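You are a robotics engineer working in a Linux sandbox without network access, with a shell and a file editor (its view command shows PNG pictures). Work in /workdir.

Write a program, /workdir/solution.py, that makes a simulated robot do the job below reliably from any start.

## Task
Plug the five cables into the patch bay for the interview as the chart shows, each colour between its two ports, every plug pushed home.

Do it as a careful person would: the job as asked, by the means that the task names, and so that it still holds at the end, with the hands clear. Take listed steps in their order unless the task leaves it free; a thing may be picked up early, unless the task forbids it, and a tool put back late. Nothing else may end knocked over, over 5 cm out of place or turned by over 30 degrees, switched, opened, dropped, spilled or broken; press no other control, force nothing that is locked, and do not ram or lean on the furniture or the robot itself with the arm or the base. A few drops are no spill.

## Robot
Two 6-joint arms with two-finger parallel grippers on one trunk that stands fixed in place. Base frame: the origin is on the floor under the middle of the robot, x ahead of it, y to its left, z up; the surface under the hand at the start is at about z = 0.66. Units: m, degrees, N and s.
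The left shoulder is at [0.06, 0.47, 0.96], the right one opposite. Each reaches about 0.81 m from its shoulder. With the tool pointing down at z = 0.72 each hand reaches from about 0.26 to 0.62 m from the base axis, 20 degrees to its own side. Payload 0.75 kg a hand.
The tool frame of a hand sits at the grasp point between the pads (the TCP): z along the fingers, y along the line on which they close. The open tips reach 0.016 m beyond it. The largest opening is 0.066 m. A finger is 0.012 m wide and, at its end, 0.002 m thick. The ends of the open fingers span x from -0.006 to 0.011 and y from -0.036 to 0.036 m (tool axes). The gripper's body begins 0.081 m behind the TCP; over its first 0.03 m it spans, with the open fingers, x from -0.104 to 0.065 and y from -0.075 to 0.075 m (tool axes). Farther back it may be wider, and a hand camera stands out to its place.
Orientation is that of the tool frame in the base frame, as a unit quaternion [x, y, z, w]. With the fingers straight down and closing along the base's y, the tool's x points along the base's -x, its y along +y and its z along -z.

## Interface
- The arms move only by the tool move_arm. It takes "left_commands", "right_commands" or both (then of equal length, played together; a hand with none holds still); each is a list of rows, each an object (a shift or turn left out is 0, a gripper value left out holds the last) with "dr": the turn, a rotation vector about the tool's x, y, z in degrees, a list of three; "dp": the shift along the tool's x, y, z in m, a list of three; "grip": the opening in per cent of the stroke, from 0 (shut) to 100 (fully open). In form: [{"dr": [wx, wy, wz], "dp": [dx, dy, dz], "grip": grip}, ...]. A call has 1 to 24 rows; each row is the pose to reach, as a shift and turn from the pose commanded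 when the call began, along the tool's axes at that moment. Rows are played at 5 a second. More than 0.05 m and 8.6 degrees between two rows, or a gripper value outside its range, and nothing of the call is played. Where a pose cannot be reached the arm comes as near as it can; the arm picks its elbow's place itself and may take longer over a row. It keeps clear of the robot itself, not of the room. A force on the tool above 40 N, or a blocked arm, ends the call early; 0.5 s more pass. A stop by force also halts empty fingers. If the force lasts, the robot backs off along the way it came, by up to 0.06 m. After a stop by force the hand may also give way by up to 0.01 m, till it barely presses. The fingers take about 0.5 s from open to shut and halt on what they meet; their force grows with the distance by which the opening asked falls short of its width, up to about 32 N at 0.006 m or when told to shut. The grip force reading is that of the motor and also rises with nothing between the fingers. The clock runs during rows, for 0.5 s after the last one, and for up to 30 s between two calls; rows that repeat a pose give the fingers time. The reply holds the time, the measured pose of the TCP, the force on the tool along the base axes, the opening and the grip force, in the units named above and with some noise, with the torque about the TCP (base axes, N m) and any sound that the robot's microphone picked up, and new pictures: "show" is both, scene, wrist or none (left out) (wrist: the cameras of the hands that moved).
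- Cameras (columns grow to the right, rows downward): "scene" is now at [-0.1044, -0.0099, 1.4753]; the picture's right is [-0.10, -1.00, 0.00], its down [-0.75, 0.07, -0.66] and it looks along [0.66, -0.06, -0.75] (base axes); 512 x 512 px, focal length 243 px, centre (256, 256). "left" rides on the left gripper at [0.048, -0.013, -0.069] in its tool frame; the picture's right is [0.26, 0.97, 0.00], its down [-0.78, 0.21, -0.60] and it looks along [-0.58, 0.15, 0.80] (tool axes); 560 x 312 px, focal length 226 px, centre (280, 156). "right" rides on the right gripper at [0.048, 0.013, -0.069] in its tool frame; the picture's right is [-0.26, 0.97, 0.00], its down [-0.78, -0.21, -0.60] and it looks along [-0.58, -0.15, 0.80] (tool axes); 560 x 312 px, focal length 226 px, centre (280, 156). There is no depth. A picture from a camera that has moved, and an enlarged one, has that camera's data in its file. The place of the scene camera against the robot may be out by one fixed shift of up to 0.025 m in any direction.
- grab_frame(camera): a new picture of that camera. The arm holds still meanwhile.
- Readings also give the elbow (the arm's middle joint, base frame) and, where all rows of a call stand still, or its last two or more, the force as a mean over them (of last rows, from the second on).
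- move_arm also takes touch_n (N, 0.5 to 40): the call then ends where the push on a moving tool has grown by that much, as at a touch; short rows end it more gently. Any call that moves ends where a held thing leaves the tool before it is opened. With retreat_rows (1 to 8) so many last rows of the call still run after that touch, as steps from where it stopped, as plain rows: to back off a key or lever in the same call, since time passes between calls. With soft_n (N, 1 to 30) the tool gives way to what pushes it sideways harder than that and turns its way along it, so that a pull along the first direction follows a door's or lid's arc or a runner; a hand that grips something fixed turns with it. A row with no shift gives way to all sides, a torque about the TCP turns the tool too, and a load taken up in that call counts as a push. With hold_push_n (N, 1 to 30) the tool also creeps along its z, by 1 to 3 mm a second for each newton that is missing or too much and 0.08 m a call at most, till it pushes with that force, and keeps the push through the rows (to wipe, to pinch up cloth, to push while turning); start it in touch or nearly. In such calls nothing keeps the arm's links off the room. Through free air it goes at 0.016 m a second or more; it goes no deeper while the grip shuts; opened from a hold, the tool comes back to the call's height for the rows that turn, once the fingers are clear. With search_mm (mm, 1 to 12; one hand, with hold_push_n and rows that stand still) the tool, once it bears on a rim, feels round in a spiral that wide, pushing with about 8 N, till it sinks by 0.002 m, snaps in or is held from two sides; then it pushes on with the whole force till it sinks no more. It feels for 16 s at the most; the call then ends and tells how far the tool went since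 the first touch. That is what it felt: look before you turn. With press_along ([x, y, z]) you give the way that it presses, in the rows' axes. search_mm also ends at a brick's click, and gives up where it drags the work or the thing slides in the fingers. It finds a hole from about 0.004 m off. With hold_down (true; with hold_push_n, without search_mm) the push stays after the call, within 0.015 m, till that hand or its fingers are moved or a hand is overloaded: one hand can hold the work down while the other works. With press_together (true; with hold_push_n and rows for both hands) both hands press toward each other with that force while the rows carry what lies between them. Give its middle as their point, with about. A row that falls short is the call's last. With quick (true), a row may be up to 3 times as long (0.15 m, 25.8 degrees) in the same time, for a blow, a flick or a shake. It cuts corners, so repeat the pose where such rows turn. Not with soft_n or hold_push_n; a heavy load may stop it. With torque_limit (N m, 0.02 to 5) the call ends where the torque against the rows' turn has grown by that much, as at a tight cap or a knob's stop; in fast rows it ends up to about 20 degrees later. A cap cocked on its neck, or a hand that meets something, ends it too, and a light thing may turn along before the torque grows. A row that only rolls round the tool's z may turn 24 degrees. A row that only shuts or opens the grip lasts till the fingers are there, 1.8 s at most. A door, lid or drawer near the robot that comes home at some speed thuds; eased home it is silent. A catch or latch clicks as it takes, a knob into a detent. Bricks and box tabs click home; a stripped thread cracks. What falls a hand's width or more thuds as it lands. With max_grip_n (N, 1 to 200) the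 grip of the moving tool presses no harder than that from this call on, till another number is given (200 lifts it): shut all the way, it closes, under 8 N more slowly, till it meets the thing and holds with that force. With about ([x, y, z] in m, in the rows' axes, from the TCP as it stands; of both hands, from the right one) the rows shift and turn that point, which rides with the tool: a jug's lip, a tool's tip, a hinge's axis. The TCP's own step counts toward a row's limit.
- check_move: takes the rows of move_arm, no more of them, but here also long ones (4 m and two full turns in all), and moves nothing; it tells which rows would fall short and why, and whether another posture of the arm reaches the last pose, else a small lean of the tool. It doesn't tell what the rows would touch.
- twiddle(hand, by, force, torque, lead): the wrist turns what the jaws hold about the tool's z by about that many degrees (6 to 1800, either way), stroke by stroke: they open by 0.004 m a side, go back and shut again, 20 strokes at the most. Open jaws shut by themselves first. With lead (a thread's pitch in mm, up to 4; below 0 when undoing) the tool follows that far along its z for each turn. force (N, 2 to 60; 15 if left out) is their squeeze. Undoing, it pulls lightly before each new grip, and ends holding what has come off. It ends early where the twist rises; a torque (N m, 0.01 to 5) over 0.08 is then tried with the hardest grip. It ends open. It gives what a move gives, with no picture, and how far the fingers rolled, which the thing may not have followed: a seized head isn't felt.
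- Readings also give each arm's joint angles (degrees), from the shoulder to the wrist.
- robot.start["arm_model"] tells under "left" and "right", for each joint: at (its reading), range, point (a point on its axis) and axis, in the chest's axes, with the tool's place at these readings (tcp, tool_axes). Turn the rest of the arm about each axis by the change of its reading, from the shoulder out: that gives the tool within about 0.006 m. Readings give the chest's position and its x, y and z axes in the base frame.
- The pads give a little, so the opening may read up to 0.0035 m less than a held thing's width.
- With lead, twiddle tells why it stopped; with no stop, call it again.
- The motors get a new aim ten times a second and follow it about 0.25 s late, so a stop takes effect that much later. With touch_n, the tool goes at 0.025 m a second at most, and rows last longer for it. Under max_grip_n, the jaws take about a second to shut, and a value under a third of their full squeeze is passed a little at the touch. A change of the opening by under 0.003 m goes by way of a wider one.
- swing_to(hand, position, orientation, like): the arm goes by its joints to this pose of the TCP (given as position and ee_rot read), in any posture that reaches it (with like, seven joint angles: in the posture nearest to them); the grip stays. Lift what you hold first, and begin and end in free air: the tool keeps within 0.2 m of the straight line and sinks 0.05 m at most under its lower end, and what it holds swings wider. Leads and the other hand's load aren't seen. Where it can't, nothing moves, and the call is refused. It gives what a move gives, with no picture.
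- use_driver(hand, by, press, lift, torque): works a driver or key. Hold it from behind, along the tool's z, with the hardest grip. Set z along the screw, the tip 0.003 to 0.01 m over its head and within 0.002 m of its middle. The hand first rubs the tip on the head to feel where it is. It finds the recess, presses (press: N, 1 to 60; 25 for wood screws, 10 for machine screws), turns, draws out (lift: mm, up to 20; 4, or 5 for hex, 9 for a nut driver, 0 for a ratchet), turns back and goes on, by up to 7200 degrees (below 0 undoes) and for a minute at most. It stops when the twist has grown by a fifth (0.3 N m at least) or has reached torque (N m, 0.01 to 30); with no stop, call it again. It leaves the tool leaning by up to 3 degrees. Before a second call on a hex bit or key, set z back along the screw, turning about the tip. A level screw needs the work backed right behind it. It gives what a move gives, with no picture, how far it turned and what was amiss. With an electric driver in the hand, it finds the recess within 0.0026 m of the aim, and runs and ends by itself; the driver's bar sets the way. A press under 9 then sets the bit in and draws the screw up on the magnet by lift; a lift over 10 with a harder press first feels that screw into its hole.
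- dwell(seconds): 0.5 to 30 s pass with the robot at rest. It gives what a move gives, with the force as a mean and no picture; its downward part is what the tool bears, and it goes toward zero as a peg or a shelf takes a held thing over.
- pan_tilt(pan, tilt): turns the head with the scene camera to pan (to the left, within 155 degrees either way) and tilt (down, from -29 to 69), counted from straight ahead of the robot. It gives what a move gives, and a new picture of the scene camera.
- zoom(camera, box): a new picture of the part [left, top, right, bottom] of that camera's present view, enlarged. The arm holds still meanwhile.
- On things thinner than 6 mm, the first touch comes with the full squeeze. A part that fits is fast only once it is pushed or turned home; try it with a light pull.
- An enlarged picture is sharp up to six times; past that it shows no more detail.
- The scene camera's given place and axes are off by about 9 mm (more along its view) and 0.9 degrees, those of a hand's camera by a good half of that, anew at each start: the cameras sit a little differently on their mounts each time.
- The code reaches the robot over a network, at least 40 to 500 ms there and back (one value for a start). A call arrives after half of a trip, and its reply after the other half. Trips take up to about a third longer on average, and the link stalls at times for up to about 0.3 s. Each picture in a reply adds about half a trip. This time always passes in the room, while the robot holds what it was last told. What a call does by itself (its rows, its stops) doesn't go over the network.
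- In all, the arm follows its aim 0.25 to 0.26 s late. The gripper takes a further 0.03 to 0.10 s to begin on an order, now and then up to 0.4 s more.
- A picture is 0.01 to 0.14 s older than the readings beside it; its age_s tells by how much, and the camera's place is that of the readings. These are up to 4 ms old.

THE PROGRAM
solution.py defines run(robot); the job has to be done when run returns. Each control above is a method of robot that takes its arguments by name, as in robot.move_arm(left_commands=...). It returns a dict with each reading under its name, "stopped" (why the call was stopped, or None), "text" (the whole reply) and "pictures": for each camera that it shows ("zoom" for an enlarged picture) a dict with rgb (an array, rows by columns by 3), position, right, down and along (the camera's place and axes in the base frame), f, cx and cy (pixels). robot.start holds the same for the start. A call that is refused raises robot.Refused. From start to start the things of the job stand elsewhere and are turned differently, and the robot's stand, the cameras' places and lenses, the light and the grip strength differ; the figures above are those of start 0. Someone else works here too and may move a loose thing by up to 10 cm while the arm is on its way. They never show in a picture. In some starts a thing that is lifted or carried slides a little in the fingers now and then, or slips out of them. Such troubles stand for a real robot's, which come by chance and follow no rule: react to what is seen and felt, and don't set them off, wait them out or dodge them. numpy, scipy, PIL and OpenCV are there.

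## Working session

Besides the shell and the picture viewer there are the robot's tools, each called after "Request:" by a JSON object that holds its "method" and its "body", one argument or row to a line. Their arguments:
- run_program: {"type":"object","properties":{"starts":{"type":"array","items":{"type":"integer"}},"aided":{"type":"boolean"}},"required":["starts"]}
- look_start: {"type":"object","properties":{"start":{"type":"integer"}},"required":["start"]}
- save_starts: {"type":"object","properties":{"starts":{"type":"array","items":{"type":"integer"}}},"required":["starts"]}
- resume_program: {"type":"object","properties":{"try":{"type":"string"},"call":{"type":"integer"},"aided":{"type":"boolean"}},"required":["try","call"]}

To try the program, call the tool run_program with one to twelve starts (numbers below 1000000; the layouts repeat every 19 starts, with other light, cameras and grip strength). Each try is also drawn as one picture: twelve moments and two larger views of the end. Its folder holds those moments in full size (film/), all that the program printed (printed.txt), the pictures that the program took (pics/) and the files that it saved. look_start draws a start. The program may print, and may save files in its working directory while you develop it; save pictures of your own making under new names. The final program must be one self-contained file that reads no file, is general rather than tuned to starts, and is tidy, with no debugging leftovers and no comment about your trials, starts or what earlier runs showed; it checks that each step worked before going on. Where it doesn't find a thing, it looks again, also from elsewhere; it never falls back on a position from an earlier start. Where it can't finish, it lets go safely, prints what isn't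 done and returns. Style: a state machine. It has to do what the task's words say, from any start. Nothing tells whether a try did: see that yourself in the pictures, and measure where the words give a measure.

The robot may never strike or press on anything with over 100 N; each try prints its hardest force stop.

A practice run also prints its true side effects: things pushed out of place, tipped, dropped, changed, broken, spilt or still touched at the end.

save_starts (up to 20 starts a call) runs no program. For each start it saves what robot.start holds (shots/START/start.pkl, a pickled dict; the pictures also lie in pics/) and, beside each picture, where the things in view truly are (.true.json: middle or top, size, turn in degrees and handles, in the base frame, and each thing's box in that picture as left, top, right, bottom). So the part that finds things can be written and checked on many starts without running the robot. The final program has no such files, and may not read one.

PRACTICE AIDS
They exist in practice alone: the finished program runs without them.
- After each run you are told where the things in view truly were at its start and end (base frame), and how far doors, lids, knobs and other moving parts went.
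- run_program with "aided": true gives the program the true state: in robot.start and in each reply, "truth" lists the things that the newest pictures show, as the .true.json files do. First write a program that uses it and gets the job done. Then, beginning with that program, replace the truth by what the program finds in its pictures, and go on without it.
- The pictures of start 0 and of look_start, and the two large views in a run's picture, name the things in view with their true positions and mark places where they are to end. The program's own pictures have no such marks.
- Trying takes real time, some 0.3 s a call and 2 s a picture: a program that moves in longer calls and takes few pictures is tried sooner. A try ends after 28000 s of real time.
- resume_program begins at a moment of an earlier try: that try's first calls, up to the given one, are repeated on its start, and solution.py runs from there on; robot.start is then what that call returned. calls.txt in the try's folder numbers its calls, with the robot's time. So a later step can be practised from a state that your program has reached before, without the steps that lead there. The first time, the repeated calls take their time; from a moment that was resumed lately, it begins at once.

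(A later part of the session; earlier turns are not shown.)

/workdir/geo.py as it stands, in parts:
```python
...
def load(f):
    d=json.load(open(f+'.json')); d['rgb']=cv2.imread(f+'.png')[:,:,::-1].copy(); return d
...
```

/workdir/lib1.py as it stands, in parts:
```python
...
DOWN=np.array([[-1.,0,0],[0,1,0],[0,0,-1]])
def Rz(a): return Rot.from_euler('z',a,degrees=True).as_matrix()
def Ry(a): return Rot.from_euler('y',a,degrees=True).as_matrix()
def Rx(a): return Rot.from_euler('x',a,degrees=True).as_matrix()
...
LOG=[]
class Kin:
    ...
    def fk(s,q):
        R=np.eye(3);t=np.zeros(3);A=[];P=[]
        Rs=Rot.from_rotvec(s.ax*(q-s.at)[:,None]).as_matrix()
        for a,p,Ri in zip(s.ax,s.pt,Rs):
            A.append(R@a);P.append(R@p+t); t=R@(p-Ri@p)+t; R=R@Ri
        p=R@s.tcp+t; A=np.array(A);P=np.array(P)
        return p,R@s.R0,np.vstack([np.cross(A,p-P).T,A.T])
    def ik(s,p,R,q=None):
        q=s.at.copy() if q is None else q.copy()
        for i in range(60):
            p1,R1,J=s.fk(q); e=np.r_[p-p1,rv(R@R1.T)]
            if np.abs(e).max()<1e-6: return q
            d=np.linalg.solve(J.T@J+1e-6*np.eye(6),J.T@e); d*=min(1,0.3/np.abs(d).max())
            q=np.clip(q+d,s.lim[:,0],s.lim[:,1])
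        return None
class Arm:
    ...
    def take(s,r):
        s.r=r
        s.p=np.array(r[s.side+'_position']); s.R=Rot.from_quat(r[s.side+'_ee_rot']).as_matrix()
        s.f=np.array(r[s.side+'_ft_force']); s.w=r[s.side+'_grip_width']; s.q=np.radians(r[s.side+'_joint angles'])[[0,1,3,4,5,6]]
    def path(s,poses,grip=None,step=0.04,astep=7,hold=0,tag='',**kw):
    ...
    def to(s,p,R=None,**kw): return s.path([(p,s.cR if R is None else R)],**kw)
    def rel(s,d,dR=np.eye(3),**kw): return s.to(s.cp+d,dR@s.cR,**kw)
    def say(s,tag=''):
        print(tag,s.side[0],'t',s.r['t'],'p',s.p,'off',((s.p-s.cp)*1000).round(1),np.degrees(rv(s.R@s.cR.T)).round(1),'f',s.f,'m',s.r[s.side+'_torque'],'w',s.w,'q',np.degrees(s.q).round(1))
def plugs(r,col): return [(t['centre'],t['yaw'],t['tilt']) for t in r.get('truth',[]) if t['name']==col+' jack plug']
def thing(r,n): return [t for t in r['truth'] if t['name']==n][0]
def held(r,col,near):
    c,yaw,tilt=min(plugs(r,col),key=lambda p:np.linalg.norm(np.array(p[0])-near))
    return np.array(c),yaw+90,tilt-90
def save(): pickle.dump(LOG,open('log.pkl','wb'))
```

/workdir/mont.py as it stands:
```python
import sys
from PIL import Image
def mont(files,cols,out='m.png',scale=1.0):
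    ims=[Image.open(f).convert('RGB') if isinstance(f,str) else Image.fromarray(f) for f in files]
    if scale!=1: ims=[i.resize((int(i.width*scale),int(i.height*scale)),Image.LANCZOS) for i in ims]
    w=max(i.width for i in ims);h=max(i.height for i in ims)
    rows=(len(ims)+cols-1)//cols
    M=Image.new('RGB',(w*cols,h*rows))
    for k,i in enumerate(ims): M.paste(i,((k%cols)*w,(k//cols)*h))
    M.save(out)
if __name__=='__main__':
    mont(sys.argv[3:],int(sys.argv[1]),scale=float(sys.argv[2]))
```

```bash
cd /workdir; ls -l --time-style=full-iso runs/*/printed.txt | tail -4; d=$(ls -d runs/* | tail -1); ls $d; cat $d/printed.txt | cut -c1-230 | head -60; python3 mont.py 4 0.8 $(ls $d/pics/*.png | tail -n +4)
```

```text
-rw-r--r-- 1 agent agent  3255 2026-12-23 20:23:03.096105494 +0000 runs/007_start0/printed.txt
-rw-r--r-- 1 agent agent  3260 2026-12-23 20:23:10.848105821 +0000 runs/007_start13/printed.txt
-rw-r--r-- 1 agent agent  3251 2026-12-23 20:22:55.788105186 +0000 runs/007_start3/printed.txt
-rw-r--r-- 1 agent agent  3254 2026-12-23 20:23:03.756105522 +0000 runs/007_start6/printed.txt
calls.txt
film
film.png
log.pkl
pics
printed.txt
solution.py
look l t 6.1 p [0.3329 0.1018 0.8436] off [-2.1  1.8  3.6] [ 0.2 -0.1 -0.1] f [-1.9  2.7  0.4] m [-0.08, -0.04, 0.02] w 0.066 q [53.5 29.2 90.6 -0.2 60.3 53.5]
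look l t 7.7 p [0.3439 0.0529 0.7926] off [-1.1  2.9  2.6] [0.4 0.3 0.3] f [-1.7  3.5  0.9] m [0.09, 0.02, 0.01] w 0.066 q [ 60.9  38.5  86.5 -17.2  49.5  71.7]
look l t 9.2 p [ 0.3474 -0.015   0.7918] off [2.4 5.  1.8] [ 0.7 -0.4  0.2] f [-2.   3.3  0.4] m [0.07, 0.0, 0.02] w 0.066 q [60.9 40.4 85.6 -8.7 30.3 70.1]
look l t 11.7 p [0.2862 0.1961 0.7973] off [ 1.2 -3.9 -2.7] [ 0.4  0.3 -0. ] f [ 2.7 -2.8 -0.6] m [0.05, 0.04, 0.0] w 0.066 q [ 51.4  14.4 130.4  -4.7  20.9  10.6]
look l t 14.7 p [0.2764 0.0231 0.8013] off [1.4 3.1 1.3] [ 0.7 -0.4 -0.1] f [-2.3  1.5  1.9] m [0.06, -0.03, 0.01] w 0.066 q [ 53.8  31.2 116.7 111.2  28.6 -49.7]
look l t 17.2 p [0.3354 0.1021 0.8419] off [0.4 2.1 1.9] [-0.2 -0.2  0.1] f [-2.8  3.9  1.4] m [-0.06, 0.02, 0.01] w 0.066 q [53.2 29.4 90.7 -0.1 59.6 53.4]
look r t 23.6 p [ 0.3338 -0.1521  0.8423] off [-1.2 -2.1  2.3] [ 0.2  0.  -0.2] f [-2.3 -1.8 -0.9] m [0.05, -0.06, -0.01] w 0.066 q [ 49.2  23.1 101.6   0.2  55.2  49.2]
look r t 25.1 p [ 0.3446 -0.1031  0.7938] off [-0.4 -3.1  3.8] [-0.2  0.2 -0.4] f [-2.  -2.6  0.8] m [-0.08, 0.03, -0.02] w 0.066 q [ 57.6  31.9  99.  -18.6  42.8  70.8]
look r t 26.8 p [ 0.3471 -0.0336  0.7907] off [ 2.1 -3.6  0.7] [-0.8 -0.1 -0.4] f [-0.9 -2.1  1.3] m [-0.08, 0.04, 0.01] w 0.066 q [57.8 34.4 97.8 -7.4 23.9 66.7]
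look r t 29.3 p [ 0.2862 -0.2464  0.7983] off [ 1.2  3.6 -1.7] [ 0.3 -0.  -0.4] f [ 1.1  2.6 -1.1] m [-0.03, 0.04, -0.04] w 0.066 q [ 44.6   9.5 138.8   0.6  16.6  -0.5]
look r t 32.3 p [ 0.2762 -0.0728  0.8024] off [ 1.2 -2.8  2.4] [-0.3 -0.5 -0.1] f [-2.1 -2.2  2. ] m [-0.07, -0.06, -0.03] w 0.066 q [ 48.7  27.3 125.9 113.9  33.1 -57.7]
look r t 35.0 p [ 0.3363 -0.1514  0.8428] off [ 1.3 -1.4  2.8] [ 0.3 -0.1 -0.1] f [-1.6 -3.2 -0.1] m [0.08, -0.05, -0.06] w 0.066 q [ 49.   23.3 101.2   0.2  55.3  48.9]
give l t 70.8 p [0.3597 0.0077 0.8083] off [-0.3  0.3  3.1] [-0.1  0.2 -0.2] f [-1.4  2.8  0.8] m [-0.05, 0.04, -0.04] w 0.0075 q [ 44.8  39.  102.   98.4  36.3 -40.4]
take r t 72.8 p [ 0.3188 -0.0355  0.8139] off [-0.8 -3.9 -8.3] [-1.   0.4  0.1] f [-0.4 -0.7 -1.7] m [0.04, -0.01, 0.04] w 0.033 q [ 53.3  30.1 120.9 147.   28.9 -81.6]
t: 72.8
left_position: [0.3607, 0.007, 0.8086]
left_ee_rot: [0.0, 0.887, -0.463, -0.001]
left_ft_force: [-2.1, 1.7, 1.3]
left_torque: [-0.1, 0.08, -0.01]
left_grip_width: 0.0075
left_gripper_force: 0.
take r t 74.0 p [ 0.3259 -0.018   0.8141] off [ 1.1 -2.2  3. ] [ 0.1 -0.1 -0.3] f [-2.3 -2.1  1.2] m [0.06, -0.04, 0.05] w 0.033 q [ 54.1  32.1 117.1 147.9  28.1 -81.5]
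t: 74.0
left_position: [0.3609, 0.0069, 0.8087]
left_ee_rot: [0.0, 0.887, -0.463, -0.001]
left_ft_force: [-1.6, 2.2, 1.8]
left_torque: [-0.08, 0.06, -0.01]
left_grip_width: 0.0075
left_gripper_force: 
take r t 75.2 p [ 0.3291 -0.0093  0.8078] off [ 1.4 -2.2  2.8] [ 0.1 -0.1 -0.3] f [-1.3 -2.7  1. ] m [0.09, -0.01, 0.04] w 0.033 q [ 54.5  34.1 114.8 148.3  27.8 -81.5]
t: 75.2
left_position: [0.361, 0.0068, 0.8087]
left_ee_rot: [0.001, 0.887, -0.463, 0.0]
left_ft_force: [-2.6, 2.6, 1.1]
left_torque: [-0.07, 0.04, -0.02]
left_grip_width: 0.0075
left_gripper_force: 0.
```

View /workdir/m.png

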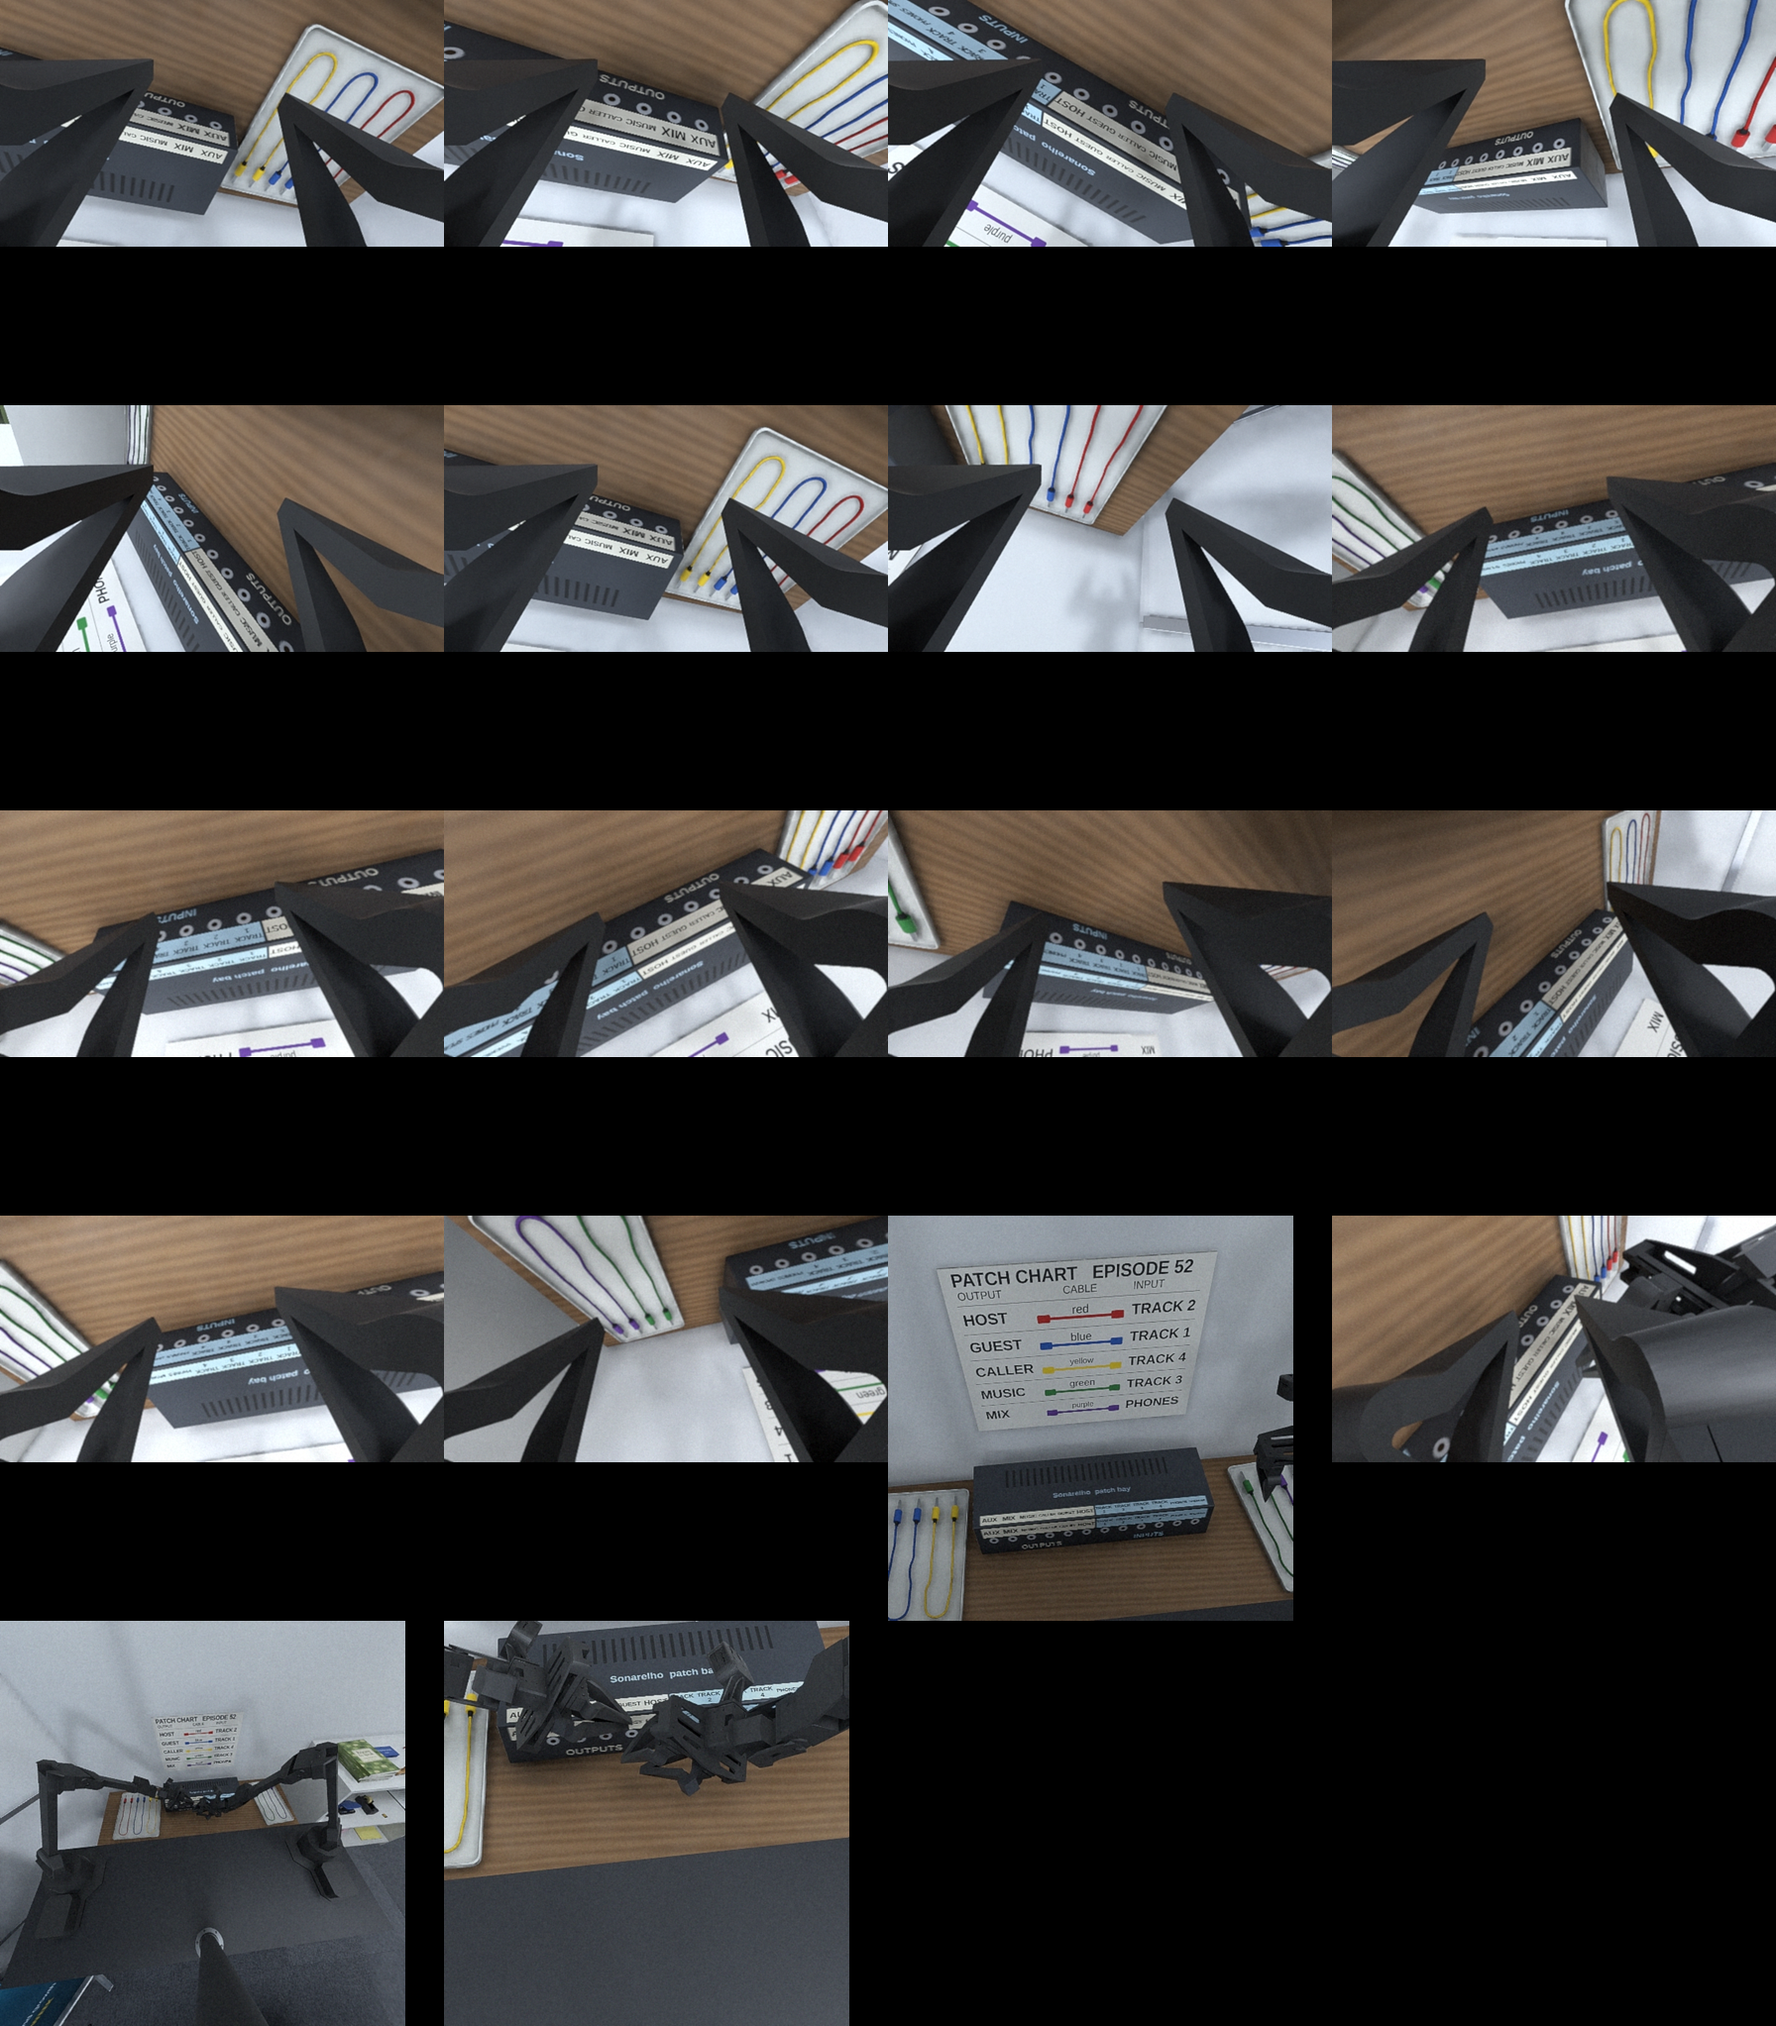

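```bash
cd /workdir; cat > fitk.py <<'E'
from lib1 import *
for s in (0,3,6,13):
    L=pickle.load(open(f'runs/007_start{s}/log.pkl','rb')); st=L[0]['start']
    for side in ('right',):
        k=Kin(st,side); D=[];T=[];Q=[];tags=[]
        for e in L[1:]:
            if e.get('side')!=side: continue
            r=e['r']; q=np.radians(r[side+'_joint angles'])[k.use]
            p=np.array(r[side+'_position']);R=Rot.from_quat(r[side+'_ee_rot']).as_matrix()
            q=k.ik(p,R,q); qc=k.ik(e['cp'],e['cR'],q)
            J=k.fk(q)[2]; tau=J.T@np.r_[r[side+'_ft_force'],r[side+'_torque']]
            D.append(qc-q);T.append(tau);Q.append(q);tags.append(e['tag'])
        D=np.array(D);T=np.array(T);Q=np.array(Q)
        print(s,side)
        for j in range(6):
            a=np.polyfit(D[:,j],T[:,j],1); print('  j',j,'K %.1f'%-a[0],'c %.2f'%a[1],'res %.3f'%np.std(T[:,j]-np.polyval(a,D[:,j])),'tau sd %.3f'%T[:,j].std())
        if s in(0,6):
          for i in range(1,len(Q)):
            if tags[i]=='small': print(np.degrees(Q[i]-Q[i-1]).round(1),np.degrees(D[i]).round(2))
E
python3 fitk.py
```

```text
0 right
  j 0 K -7.4 c -0.00 res 0.331 tau sd 0.333
  j 1 K 10.9 c 0.04 res 0.381 tau sd 0.404
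  j 2 K 115.1 c 0.07 res 0.450 tau sd 1.037
  j 3 K -0.1 c -0.02 res 0.073 tau sd 0.073
  j 4 K -9.9 c 0.04 res 0.610 tau sd 0.614
  j 5 K 0.8 c 0.00 res 0.027 tau sd 0.027
[ 26.9  54.3 -60.   12.7  18.3  12.3] [ 0.03  0.58 -0.63  0.61 -0.03 -0.33]
[ 0.   1.4 -3.7  1.9  3.6 -2.5] [ 0.27  0.39 -0.49  0.24  0.23 -0.19]
[ 0.5  0.1  2.6 -1.1 -3.3  1.9] [ 0.12 -1.35  0.6   0.22 -0.37 -0.09]
[-0.1 -0.1  1.6 -0.4 -1.7  1.4] [-0.08 -1.05  0.58 -0.03 -0.44  0.02]
[-0.4 -0.1 -0.1  1.9  1.7 -3.8] [-0.07 -1.16 -0.35  0.5   0.07 -0.42]
[ 0.6 -2.4  4.8 -3.4 -2.8  4.8] [ 0.36 -1.15  0.64 -0.18 -0.25  0.63]
[-3.9  1.5 -5.3  5.  -0.3 -8.4] [-0.09  0.46 -0.45  0.38 -0.17 -0.25]
[ 2.8 -0.6  2.9 -6.7  0.4  9.8] [ 0.3  -1.23  0.84 -0.15 -0.28  0.29]
[-0.3 -0.  -1.4  3.2  1.2 -3.6] [ 0.21  0.11 -0.44 -0.19  0.13  0.45]
[ 0.7  1.4 -5.1  1.   4.5 -0.9] [ 0.2   0.69 -0.75  0.63  0.24 -0.43]
[-0.7 -1.   4.1 -2.8 -3.8  1.8] [-0.1  -1.07  0.39 -0.26 -0.3   0.32]
[ 1.   1.9 -2.8  1.1  1.9  0.1] [ 0.26  0.33 -0.22  0.22 -0.02  0.01]
[-0.3  0.8 -0.6  2.4 -1.  -1.9] [-0.05  0.36 -0.34  0.72 -0.25 -0.78]
[ 1.2 -1.7  2.4 -2.4 -0.7  4.4] [ 0.12 -1.07  0.41  0.32 -0.32 -0.18]
[-0.3 -0.8  1.2 -2.8 -0.3  1.2] [-0.24 -1.3   0.67  0.21 -0.47 -0.06]
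[-1.1  1.8 -3.9  4.5  1.5 -6.4] [-0.12  0.27 -0.15  0.44 -0.23 -0.6 ]
[-0.2 -0.  -0.5  0.8  2.   1.5] [-0.12 -0.13 -0.03  0.31 -0.2  -0.  ]
3 right
  j 0 K 17.8 c 0.05 res 0.234 tau sd 0.240
  j 1 K 17.1 c 0.20 res 0.434 tau sd 0.486
  j 2 K 82.8 c 0.35 res 0.674 tau sd 0.950
  j 3 K 0.8 c -0.00 res 0.073 tau sd 0.073
  j 4 K -6.3 c 0.06 res 0.550 tau sd 0.552
  j 5 K -1.6 c -0.00 res 0.021 tau sd 0.025
6 right
  j 0 K 21.5 c 0.04 res 0.266 tau sd 0.276
  j 1 K 14.1 c 0.17 res 0.367 tau sd 0.405
  j 2 K 101.9 c 0.26 res 0.416 tau sd 0.955
  j 3 K -1.3 c -0.02 res 0.096 tau sd 0.096
  j 4 K -8.5 c 0.02 res 0.503 tau sd 0.506
  j 5 K -0.8 c 0.00 res 0.033 tau sd 0.034
[ 31.9  50.6 -51.8   8.9  15.2  21.7] [ 0.01  0.5  -0.52  0.67  0.2  -0.8 ]
[ 0.   1.2 -3.6  2.6  3.8 -3.2] [ 0.11  0.35 -0.27  0.35  0.12 -0.65]
[ 0.5 -0.   2.5 -1.5 -3.1  2.1] [ 0.17 -1.09  0.58  0.04 -0.44  0.02]
[ 0.  -0.1  1.5 -1.5 -1.9  2.3] [-0.16 -0.75  0.56  0.55 -0.32 -0.41]
[-0.4 -0.  -0.1  3.2  1.7 -5. ] [-0.17 -1.03 -0.17  0.31 -0.08 -0.22]
[ 0.9 -2.   4.2 -3.9 -2.   5.9] [ 0.31 -1.06  0.87 -0.3  -0.63  0.54]
[-4.4  1.1 -4.1  3.7 -1.6 -7.8] [-0.27  0.39 -0.2   1.03 -0.42 -1.06]
[ 3.1 -0.4  2.7 -6.4  0.7 10. ] [ 0.26 -1.03  0.46  0.35  0.31 -0.27]
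[-0.3  0.  -1.4  3.3  1.  -3.8] [-0.    0.15 -0.52  0.58  0.48 -0.45]
[ 0.4  1.5 -5.3  2.5  4.9 -2.4] [ 0.11  0.42 -0.32  0.65 -0.01 -0.74]
[-0.7 -1.2  3.8 -3.6 -3.3  2.2] [-0.05 -1.05  0.85 -0.34 -0.61  0.53]
[ 0.9  1.9 -2.4  1.5  1.5  0. ] [ 0.31  0.41 -0.17  0.36 -0.16 -0.25]
[-0.3  0.7 -0.4  2.3 -1.8 -2.2] [-0.05  0.51 -0.29  0.78  0.03 -0.76]
[ 1.2 -1.4  1.4 -1.9  0.4  4.4] [ 0.24 -1.12  0.95 -0.28 -0.45  0.26]
[-0.2 -1.1  1.6 -3.4 -0.1  2. ] [-0.2  -1.04  0.81  0.04 -0.49 -0.18]
[-1.3  1.6 -3.2  5.1  0.5 -7.7] [-0.06  0.54 -0.21  0.05  0.01 -0.03]
[-0.2  0.  -0.3  0.7  1.9  1.5] [-0.07 -0.   -0.27  0.45  0.07  0.11]
13 right
  j 0 K 28.5 c -0.08 res 0.287 tau sd 0.314
  j 1 K 24.0 c 0.18 res 0.386 tau sd 0.477
  j 2 K 85.0 c 0.29 res 0.478 tau sd 0.752
  j 3 K 3.3 c -0.01 res 0.073 tau sd 0.078
  j 4 K 1.6 c 0.03 res 0.467 tau sd 0.467
  j 5 K -2.4 c 0.00 res 0.027 tau sd 0.032
```

```bash
cd /workdir; cat > fitk2.py <<'E'
from lib1 import *
import re
st=pickle.load(open('shots/11/start.pkl','rb')); k=Kin(st,'left')
def arr(s): return np.array([float(x) for x in s.split()])
D=[];T=[]
n=0
for l in open('runs/006_start11/printed.txt'):
    m=re.match(r'(SEARCH|push|pull) t (\S+) p \[(.*?)\] off \[(.*?)\] aoff \[(.*?)\] f \[(.*?)\].* q \[(.*?)\]',l)
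    if not m: continue
    tag=m[1];p=arr(m[3]);off=arr(m[4])/1000;f=arr(m[6]);q=np.radians(arr(m[7]))[k.use]
    p1,R1,J=k.fk(q)
    if tag=='SEARCH': cR=R1; n+=1
    if n>2: break
    qc=k.ik(p1-off,cR,q)
    tau=-J[:3].T@f
    print(tag,(off*1000).round(1),f,'dq',np.degrees(qc-q).round(2),'tau',tau.round(2),'K',(tau/(qc-q)).round(0))
E
python3 fitk2.py | cut -c1-200
```

```text
SEARCH [0. 0. 0.] [-1.4  2.   3.9] dq [0. 0. 0. 0. 0. 0.] tau [ 0.16  1.47  0.08  0.05 -0.52 -0.  ] K [ inf  inf  inf  inf -inf -inf]
push [-5.1  0.3  0.3] [-8.   8.   2.4] dq [-0.37  0.48 -0.96 -0.03  0.09  0.06] tau [-0.32 -1.49 -3.47 -0.07 -2.28 -0.  ] K [   49.  -178.   207.   120. -1441.    -1.]
push [-9.8  0.4  0.4] [-18.5  18.4   8.4] dq [-0.72  0.51 -1.04 -0.06 -0.75  0.44] tau [-0.77 -1.92 -7.24 -0.18 -5.31 -0.  ] K [  61. -217.  398.  171.  407.   -0.]
push [-14.9   0.5   0.7] [-25.2  24.5  12.5] dq [-1.1   0.77 -1.57 -0.09 -1.18  0.4 ] tau [-1.25 -1.95 -9.39 -0.32 -7.19 -0.  ] K [  65. -145.  344.  201.  350.   -0.]
pull [-4.4 -0.2  0.3] [-5.9  5.5 11. ] dq [-0.35 -0.11  0.27 -0.03 -1.14 -0.13] tau [-0.38  3.83 -0.2  -0.14 -1.75 -0.  ] K [   61. -1911.   -44.   299.    88.     0.]
pull [ 6.6 -0.1 -0.7] [ 7.3 -6.   0.4] dq [ 0.48 -0.53  0.99  0.15  0.13  0.12] tau [0.75 2.5  3.5  0.2  1.87 0.  ] K [  90. -270.  202.   76.  840.    0.]
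pull [17.   1.3  0.5] [ 15.6 -13.3  -6.8] dq [ 1.35 -0.52  1.28  0.43  1.2   0.81] tau [1.42 1.38 5.82 0.4  4.09 0.  ] K [  60. -151.  260.   54.  194.    0.]
pull [23.3  3.2  1.9] [ 20.3 -15.8  -8.8] dq [ 1.92 -0.41  1.38  0.82  1.57  1.1 ] tau [2.43 1.56 7.32 0.71 5.07 0.  ] K [  72. -220.  304.   50.  185.    0.]
pull [27.6  5.1  2.2] [ 20.9 -14.4  -8.5] dq [ 2.42 -0.42  1.49  0.99  1.64  1.11] tau [3.19 1.57 7.28 0.95 4.93 0.  ] K [  76. -213.  279.   55.  172.    0.]
pull [-0.8  1.3 -4.9] [ 2.7 -4.1 -3.1] dq [-0.07 -0.69  0.26  0.29 -0.08  0.02] tau [-0.17 -0.31  1.22 -0.07  1.01  0.  ] K [ 139.   26.  273.  -14. -686.    1.]
pull [ 0.4  5.5 -5.6] [ 3.4 -3.8 -2.4] dq [ 0.31 -0.56 -0.22  0.37 -0.06  0.12] tau [0.21 0.11 1.5  0.05 1.04 0.  ] K [   39.   -11.  -386.     8. -1030.     0.]
pull [ 0.5  5.2 -5.6] [ 3.6 -4.2 -2.4] dq [ 0.27 -0.62 -0.1   0.46 -0.14  0.08] tau [0.22 0.23 1.7  0.05 1.13 0.  ] K [  46.  -21. -951.    6. -462.    0.]
SEARCH [0. 0. 0.] [ 1.2 -1.3  1.1] dq [0. 0. 0. 0. 0. 0.] tau [ 0.03  1.    0.93 -0.    0.35  0.  ] K [ inf  inf  inf -inf  inf  inf]
push [-5.1  0.1  0.2] [-3.2  3.9 -1.4] dq [-0.42  0.56 -1.15 -0.03  0.5  -0.39] tau [ 0.06 -1.96 -2.24  0.05 -1.   -0.  ] K [  -8. -202.  112. -106. -114.    0.]
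push [-10.   -0.3   0.3] [-10.3   9.5   4.9] dq [-0.84  0.66 -1.36 -0.05 -0.08 -0.97] tau [-0.84 -0.92 -4.08 -0.23 -2.82 -0.  ] K [  57.  -79.  171.  244. 2116.    0.]
push [-14.4  -1.3  -1.1] [-14.5  11.9   8. ] dq [-1.22  0.44 -1.25 -0.18 -0.66 -1.43] tau [-1.68 -0.48 -5.04 -0.49 -3.78 -0.  ] K [ 79. -61. 230. 160. 328.   0.]
push [-19.   -1.8  -2.5] [-18.   13.9  10.7] dq [-1.59  0.45 -1.61 -0.3  -0.8  -1.76] tau [-2.38 -0.05 -5.8  -0.72 -4.59 -0.  ] K [ 86.  -6. 206. 137. 329.   0.]
push [-23.6  -2.7  -3.7] [-20.7  16.1  10.5] dq [-1.94  0.24 -1.48 -0.52 -1.51 -2.19] tau [-2.7  -1.06 -7.09 -0.81 -5.3  -0.  ] K [  80. -255.  275.   88.  201.    0.]
pull [-11.9  -2.5  -5.9] [-6.5  4.4 10. ] dq [-1.04 -0.75  0.16 -0.37 -1.09 -1.45] tau [-1.07  3.23 -0.5  -0.36 -1.63 -0.  ] K [  59. -248. -179.   55.   86.    0.]
pull [-1.3 -1.1 -4.9] [ 3.8 -4.1  0.1] dq [-0.15 -0.8   0.54 -0.11 -0.04 -0.64] tau [0.11 1.46 2.14 0.01 1.12 0.  ] K [  -40.  -105.   227.    -3. -1706.    -0.]
pull [ 8.7  1.3 -2.2] [ 9.4 -8.4 -2.7] dq [ 0.72 -0.59  0.76  0.35  0.61  0.47] tau [0.84 1.73 4.15 0.22 2.51 0.  ] K [  66. -167.  312.   37.  234.    0.]
pull [-1.2  3.2 -7.6] [ 3.  -4.2 -3.7] dq [ 0.03 -1.    0.28  0.31 -0.22  0.  ] tau [-0.16 -0.53  1.19 -0.06  1.06  0.  ] K [-286.   30.  241.  -11. -276.   16.]
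pull [-1.5  4.  -6. ] [ 3.8 -3.8 -3. ] dq [ 0.04 -0.64 -0.14  0.37 -0.09  0.04] tau [ 0.32 -0.12  1.46  0.09  1.09  0.  ] K [ 478.   11. -592.   14. -701.    1.]
pull [-0.6  3.7 -5.5] [ 3.3 -4.5 -2.9] dq [ 0.08 -0.65  0.01  0.43 -0.15 -0.09] tau [-0.04  0.    1.61 -0.03  1.13  0.  ] K [  -33.    -0. 10313.    -4.  -446.    -0.]
pull [-1.1  4.6 -4.2] [ 2.1 -4.7 -3.3] dq [ 0.1  -0.35 -0.33  0.4  -0.13 -0.05] tau [-0.51 -0.31  1.34 -0.17  1.02  0.  ] K [-297.   50. -230.  -25. -452.   -0.]
pull [ 0.   5.9 -2.1] [ 2.9 -4.  -2.2] dq [ 0.27 -0.03 -0.5   0.47 -0.31  0.04] tau [ 0.03  0.2   1.56 -0.01  1.    0.  ] K [   6. -342. -179.   -1. -184.    1.]/workdir/fitk2.py:16: RuntimeWarning: divide by zero encountered in divide
  print(tag,(off*1000).round(1),f,'dq',np.degrees(qc-q).round(2),'tau',tau.round(2),'K',(tau/(qc-q)).round(0))
```

```bash
cd /workdir; cat > fitk2.py <<'E'
from lib1 import *
import re
st=pickle.load(open('shots/11/start.pkl','rb')); k=Kin(st,'left')
def arr(s): return np.array([float(x) for x in s.split()])
def fit(data,name):
  for mode in ('pinv','three','full'):
    A=[];b=[]
    for J,dq,f in data:
        if mode=='pinv': M=np.linalg.pinv(J[:3].T)
        elif mode=='three': M=np.c_[np.linalg.inv(J[:3,:3].T),np.zeros((3,3))]
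        else: M=np.linalg.inv(J.T)[:3]
        A.append(np.c_[-M*dq,np.eye(3)]);b.append(f)
    A=np.vstack(A);b=np.hstack(b); x=np.linalg.lstsq(A,b,rcond=1e-6)[0]
    print(name,mode,x.round(1),'res',np.std(A@x-b).round(2))
data=[];n=0
for l in open('runs/006_start11/printed.txt'):
    m=re.match(r'(SEARCH|push|pull) t (\S+) p \[(.*?)\] off \[(.*?)\] aoff \[(.*?)\] f \[(.*?)\].* q \[(.*?)\]',l)
    if not m: continue
    tag=m[1];p=arr(m[3]);off=arr(m[4])/1000;f=arr(m[6]);q=np.radians(arr(m[7]))[k.use]
    p1,R1,J=k.fk(q)
    if tag=='SEARCH': cR=R1; n+=1; continue
    if n>3: break
    data.append((J,k.ik(p1-off,cR,q)-q,f))
fit(data,'contact')
for s in (0,3,6,13):
    L=pickle.load(open(f'runs/007_start{s}/log.pkl','rb')); st=L[0]['start']; side='right'
    k=Kin(st,side); data=[]
    for e in L[1:]:
        if e.get('side')!=side: continue
        r=e['r']; q=np.radians(r[side+'_joint angles'])[k.use]
        q=k.ik(np.array(r[side+'_position']),Rot.from_quat(r[side+'_ee_rot']).as_matrix(),q)
        data.append((k.fk(q)[2],k.ik(e['cp'],e['cR'],q)-q,np.array(r.get(side+'_mean force',r[side+'_ft_force']))))
    fit(data,s)
E
python3 fitk2.py | cut -c1-200
```

```text
contact pinv [    96.      18.7    190.7   -230.8    200.4 176079.5      1.4     -1.7     -1.3] res 4.1
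contact three [ 66.6 -56.1 200.9  -0.   -0.   -0.    1.6  -2.5  -2.2] res 5.17
contact full [  65.8   52.1   88.7 2603.1  -50.4  -53.6    0.1   -1.6    0.5] res 4.83
0 pinv [   -14.7     32.5    139.6     60.      32.3 -31830.8     -0.1     -0.1      0. ] res 1.01
0 three [-5.4 29.2 87.7 -0.   0.  -0.  -0.2 -0.3  0.2] res 1.03
0 full [ -3.5  52.3  50.9  -3.4 -13.4   3.2  -0.2  -0.5   0.4] res 0.85
3 pinv [    49.1     47.      79.9    -45.3     15.1 209480.2     -0.6     -0.4     -0. ] res 1.28
3 three [ 7.7 42.1 48.4 -0.   0.   0.  -0.6 -0.5  0.1] res 1.29
3 full [-0.7 62.6 23.   8.   9.6 -0.4 -0.6 -0.7 -0.2] res 1.02
6 pinv [    42.9     22.8    114.6     10.6     32.4 133058.1     -0.4     -0.1     -0.2] res 0.86
6 three [26.4 19.9 82.3  0.   0.  -0.  -0.4 -0.5 -0. ] res 0.89
6 full [29.8 43.8 49.8  3.2 -4.9 -2.9 -0.5 -0.6 -0.1] res 0.73
13 pinv [    31.5     47.6     69.      75.2     -2.2 -43137.2     -0.1     -0.7     -0.1] res 1.13
13 three [34.1 42.6 47.4 -0.   0.   0.  -0.3 -0.7 -0.1] res 1.1
13 full [32.2 57.6 33.7  4.4 -1.2 -0.3 -0.3 -0.7 -0.2] res 0.88
```

```bash
cd /workdir; cat >> lib1.py <<'E'
CAM={'left':(np.array([0.048,-0.013,-0.069]),np.array([[0.26,0.97,0.0],[-0.78,0.21,-0.60],[-0.58,0.15,0.80]]).T),
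     'right':(np.array([0.048,0.013,-0.069]),np.array([[-0.26,0.97,0.0],[-0.78,-0.21,-0.60],[-0.58,-0.15,0.80]]).T)}
def watch_pose(side,target,az=52,el=25,dist=0.38,th=15):
    sg=1 if side=='left' else -1
    ray=Rz(-sg*az)@Ry(el)@np.array([1.,0,0])
    R=Rz(-sg*(az-5))@Ry(-th)@DOWN
    return np.asarray(target)-dist*ray-R@CAM[side][0],R
def zoom_at(a,target,times=6):
    t,Rc=CAM[a.side]; c=(a.R@Rc).T@(np.asarray(target)-a.p-a.R@t)
    u,v=280+226*c[0]/c[2],156+226*c[1]/c[2]; w,h=280/times,156/times
    u=np.clip(u,w,560-w);v=np.clip(v,h,312-h)
    r=a.robot.zoom(camera=a.side,box=[int(u-w),int(v-h),int(u+w),int(v+h)])
    LOG.append(dict(tag='zoom',cam=a.side,r=r,state=a.r)); return r
E
cat > exp_pre.py <<'E'
def prepare(robot):
    L=Arm(robot,'left'); R_=Arm(robot,'right')
    LOG.append(dict(start=robot.start))
    bay=np.array(thing(robot.start,'patch bay')['centre']); xp=bay[0]-0.08
    P=plugs(robot.start,'yellow')
    c,yaw,_=min(P,key=lambda p:p[0][1]); c=np.array(c)
    R=Rz(yaw+90)@DOWN; ax=Rz(yaw+90)@[1,0,0]
    g=c+0.021*ax+[0,0,0.009]
    L.to(g+[0,0,0.08],R,grip=45,show='wrist',tag='over')
    L.to(g+[0,0,0.03],R,show='wrist',tag='over')
    L.to(g+[0,0,-0.005],R,step=0.01,tag='down'); L.say('down')
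    r=L.rel([0,0,0],grip=0,hold=2,show='wrist',tag='grip'); L.say('grip'); print(held(r,'yellow',L.p))
    r=L.rel([0,0,0.10]); L.say('lift')
    H=np.array([0.36,0,0.80])
    RL=Rx(-55)@DOWN; RR=Rx(55)@Ry(-15)@DOWN
    R_.to(H-[0.03,0,0]-RR[:,2]*0.09,RR,grip=50)
    r=L.path([([0.36,0.12,0.80],Rx(-30)@DOWN),(H-RL[:,2]*0.009,RL)],show='wrist',tag='give'); L.say('give'); c,yw,tl=held(r,'yellow',L.p); print(c,yw,tl)
    ax=Rz(yw)@Ry(-tl)@[1,0,0]; g=c-0.010*ax
    R_.to(g-RR[:,2]*0.04,show='wrist',tag='take')
    r=R_.to(g-RR[:,2]*0.003-[0,0,0.003],step=0.01,show='wrist',tag='take'); R_.say('take'); print(held(r,'yellow',L.p))
    r=R_.rel([0,0,0],grip=0,hold=2,show='wrist',tag='taken'); R_.say('taken'); print(held(r,'yellow',L.p))
    r=L.rel([0,0,0],grip=40,hold=1); print(held(r,'yellow',L.p))
    hole=np.array([xp,bay[1]+0.018-0.036*(bay[1]>-0.08),0.704])
    wp,wR=watch_pose('left',hole)
    r=L.path([(L.cp-RL[:,2]*0.06,RL)]); L.to(wp,wR,grip=100); L.say('watch'); print(held(r,'yellow',L.p))
    RI=Rx(10)@Ry(-15)@DOWN
    r=R_.to(hole+[-0.10,0,0.085],RI,show='wrist',tag='raised')
    c,yw,tl=held(r,'yellow',R_.p); print(c,yw,tl)
    RI=Rz(-yw)@Ry(tl)@RI
    r=R_.to(hole+[-0.085,0,0.005],RI,show='wrist',tag='low')
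    for i in range(5):
        r=R_.rel([0.025,0,0],step=0.005,tag='runup'); c,yw,tl=held(r,'yellow',R_.p)
        tip=c+0.035*np.array([1,np.radians(yw),np.radians(tl)])
        e=hole-[0.004,0,0]-tip
        R_.say('al'); print('   ',c,yw,tl,'err',e*1000)
        if i==4 or (np.abs(e[1:]).max()<0.0008 and abs(e[0])<0.002 and abs(yw)<2 and abs(tl)<2): break
        R_.to(R_.cp+e-[0.025,0,0]-0.035*np.array([0,np.radians(-yw),np.radians(-tl)]),Rz(-yw)@Ry(tl)@R_.cR)
    zoom_at(L,hole-[0.015,0,-0.01],5)
    LOG.append(dict(tag='own',r=robot.grab_frame(camera='right')))
    return L,R_,hole
E
cat lib1.py exp_pre.py > solution.py; cat >> solution.py <<'E'
def run(robot):
    L,a,hole=prepare(robot)
    print('ALIGNED',a.cp.tolist(),Rot.from_matrix(a.cR).as_quat().tolist())
    for i in range(7):
        r=a.rel([0.005,0,0],step=0.0025,tag='push'); a.say('push'); print('   ',held(r,'yellow',a.p))
        if a.f[0]<-14: break
    zoom_at(L,hole-[0.015,0,-0.01],5)
    ax=a.cR.T@[1,0,0]
    r=robot.move_arm(right_commands=[{}]*15,hold_push_n=12,soft_n=1,press_along=ax.tolist()); a.take(r); a.say('soft'); print('   ',held(r,'yellow',a.p),r['stopped'],[l for l in r['text'].split('\n') if not l.startswith(('left','right','chest','head','truth'))])
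    zoom_at(L,hole-[0.015,0,-0.01],5)
    save()
    print('\n'*30+' '*3000)
E
```

```text
(no output)
```

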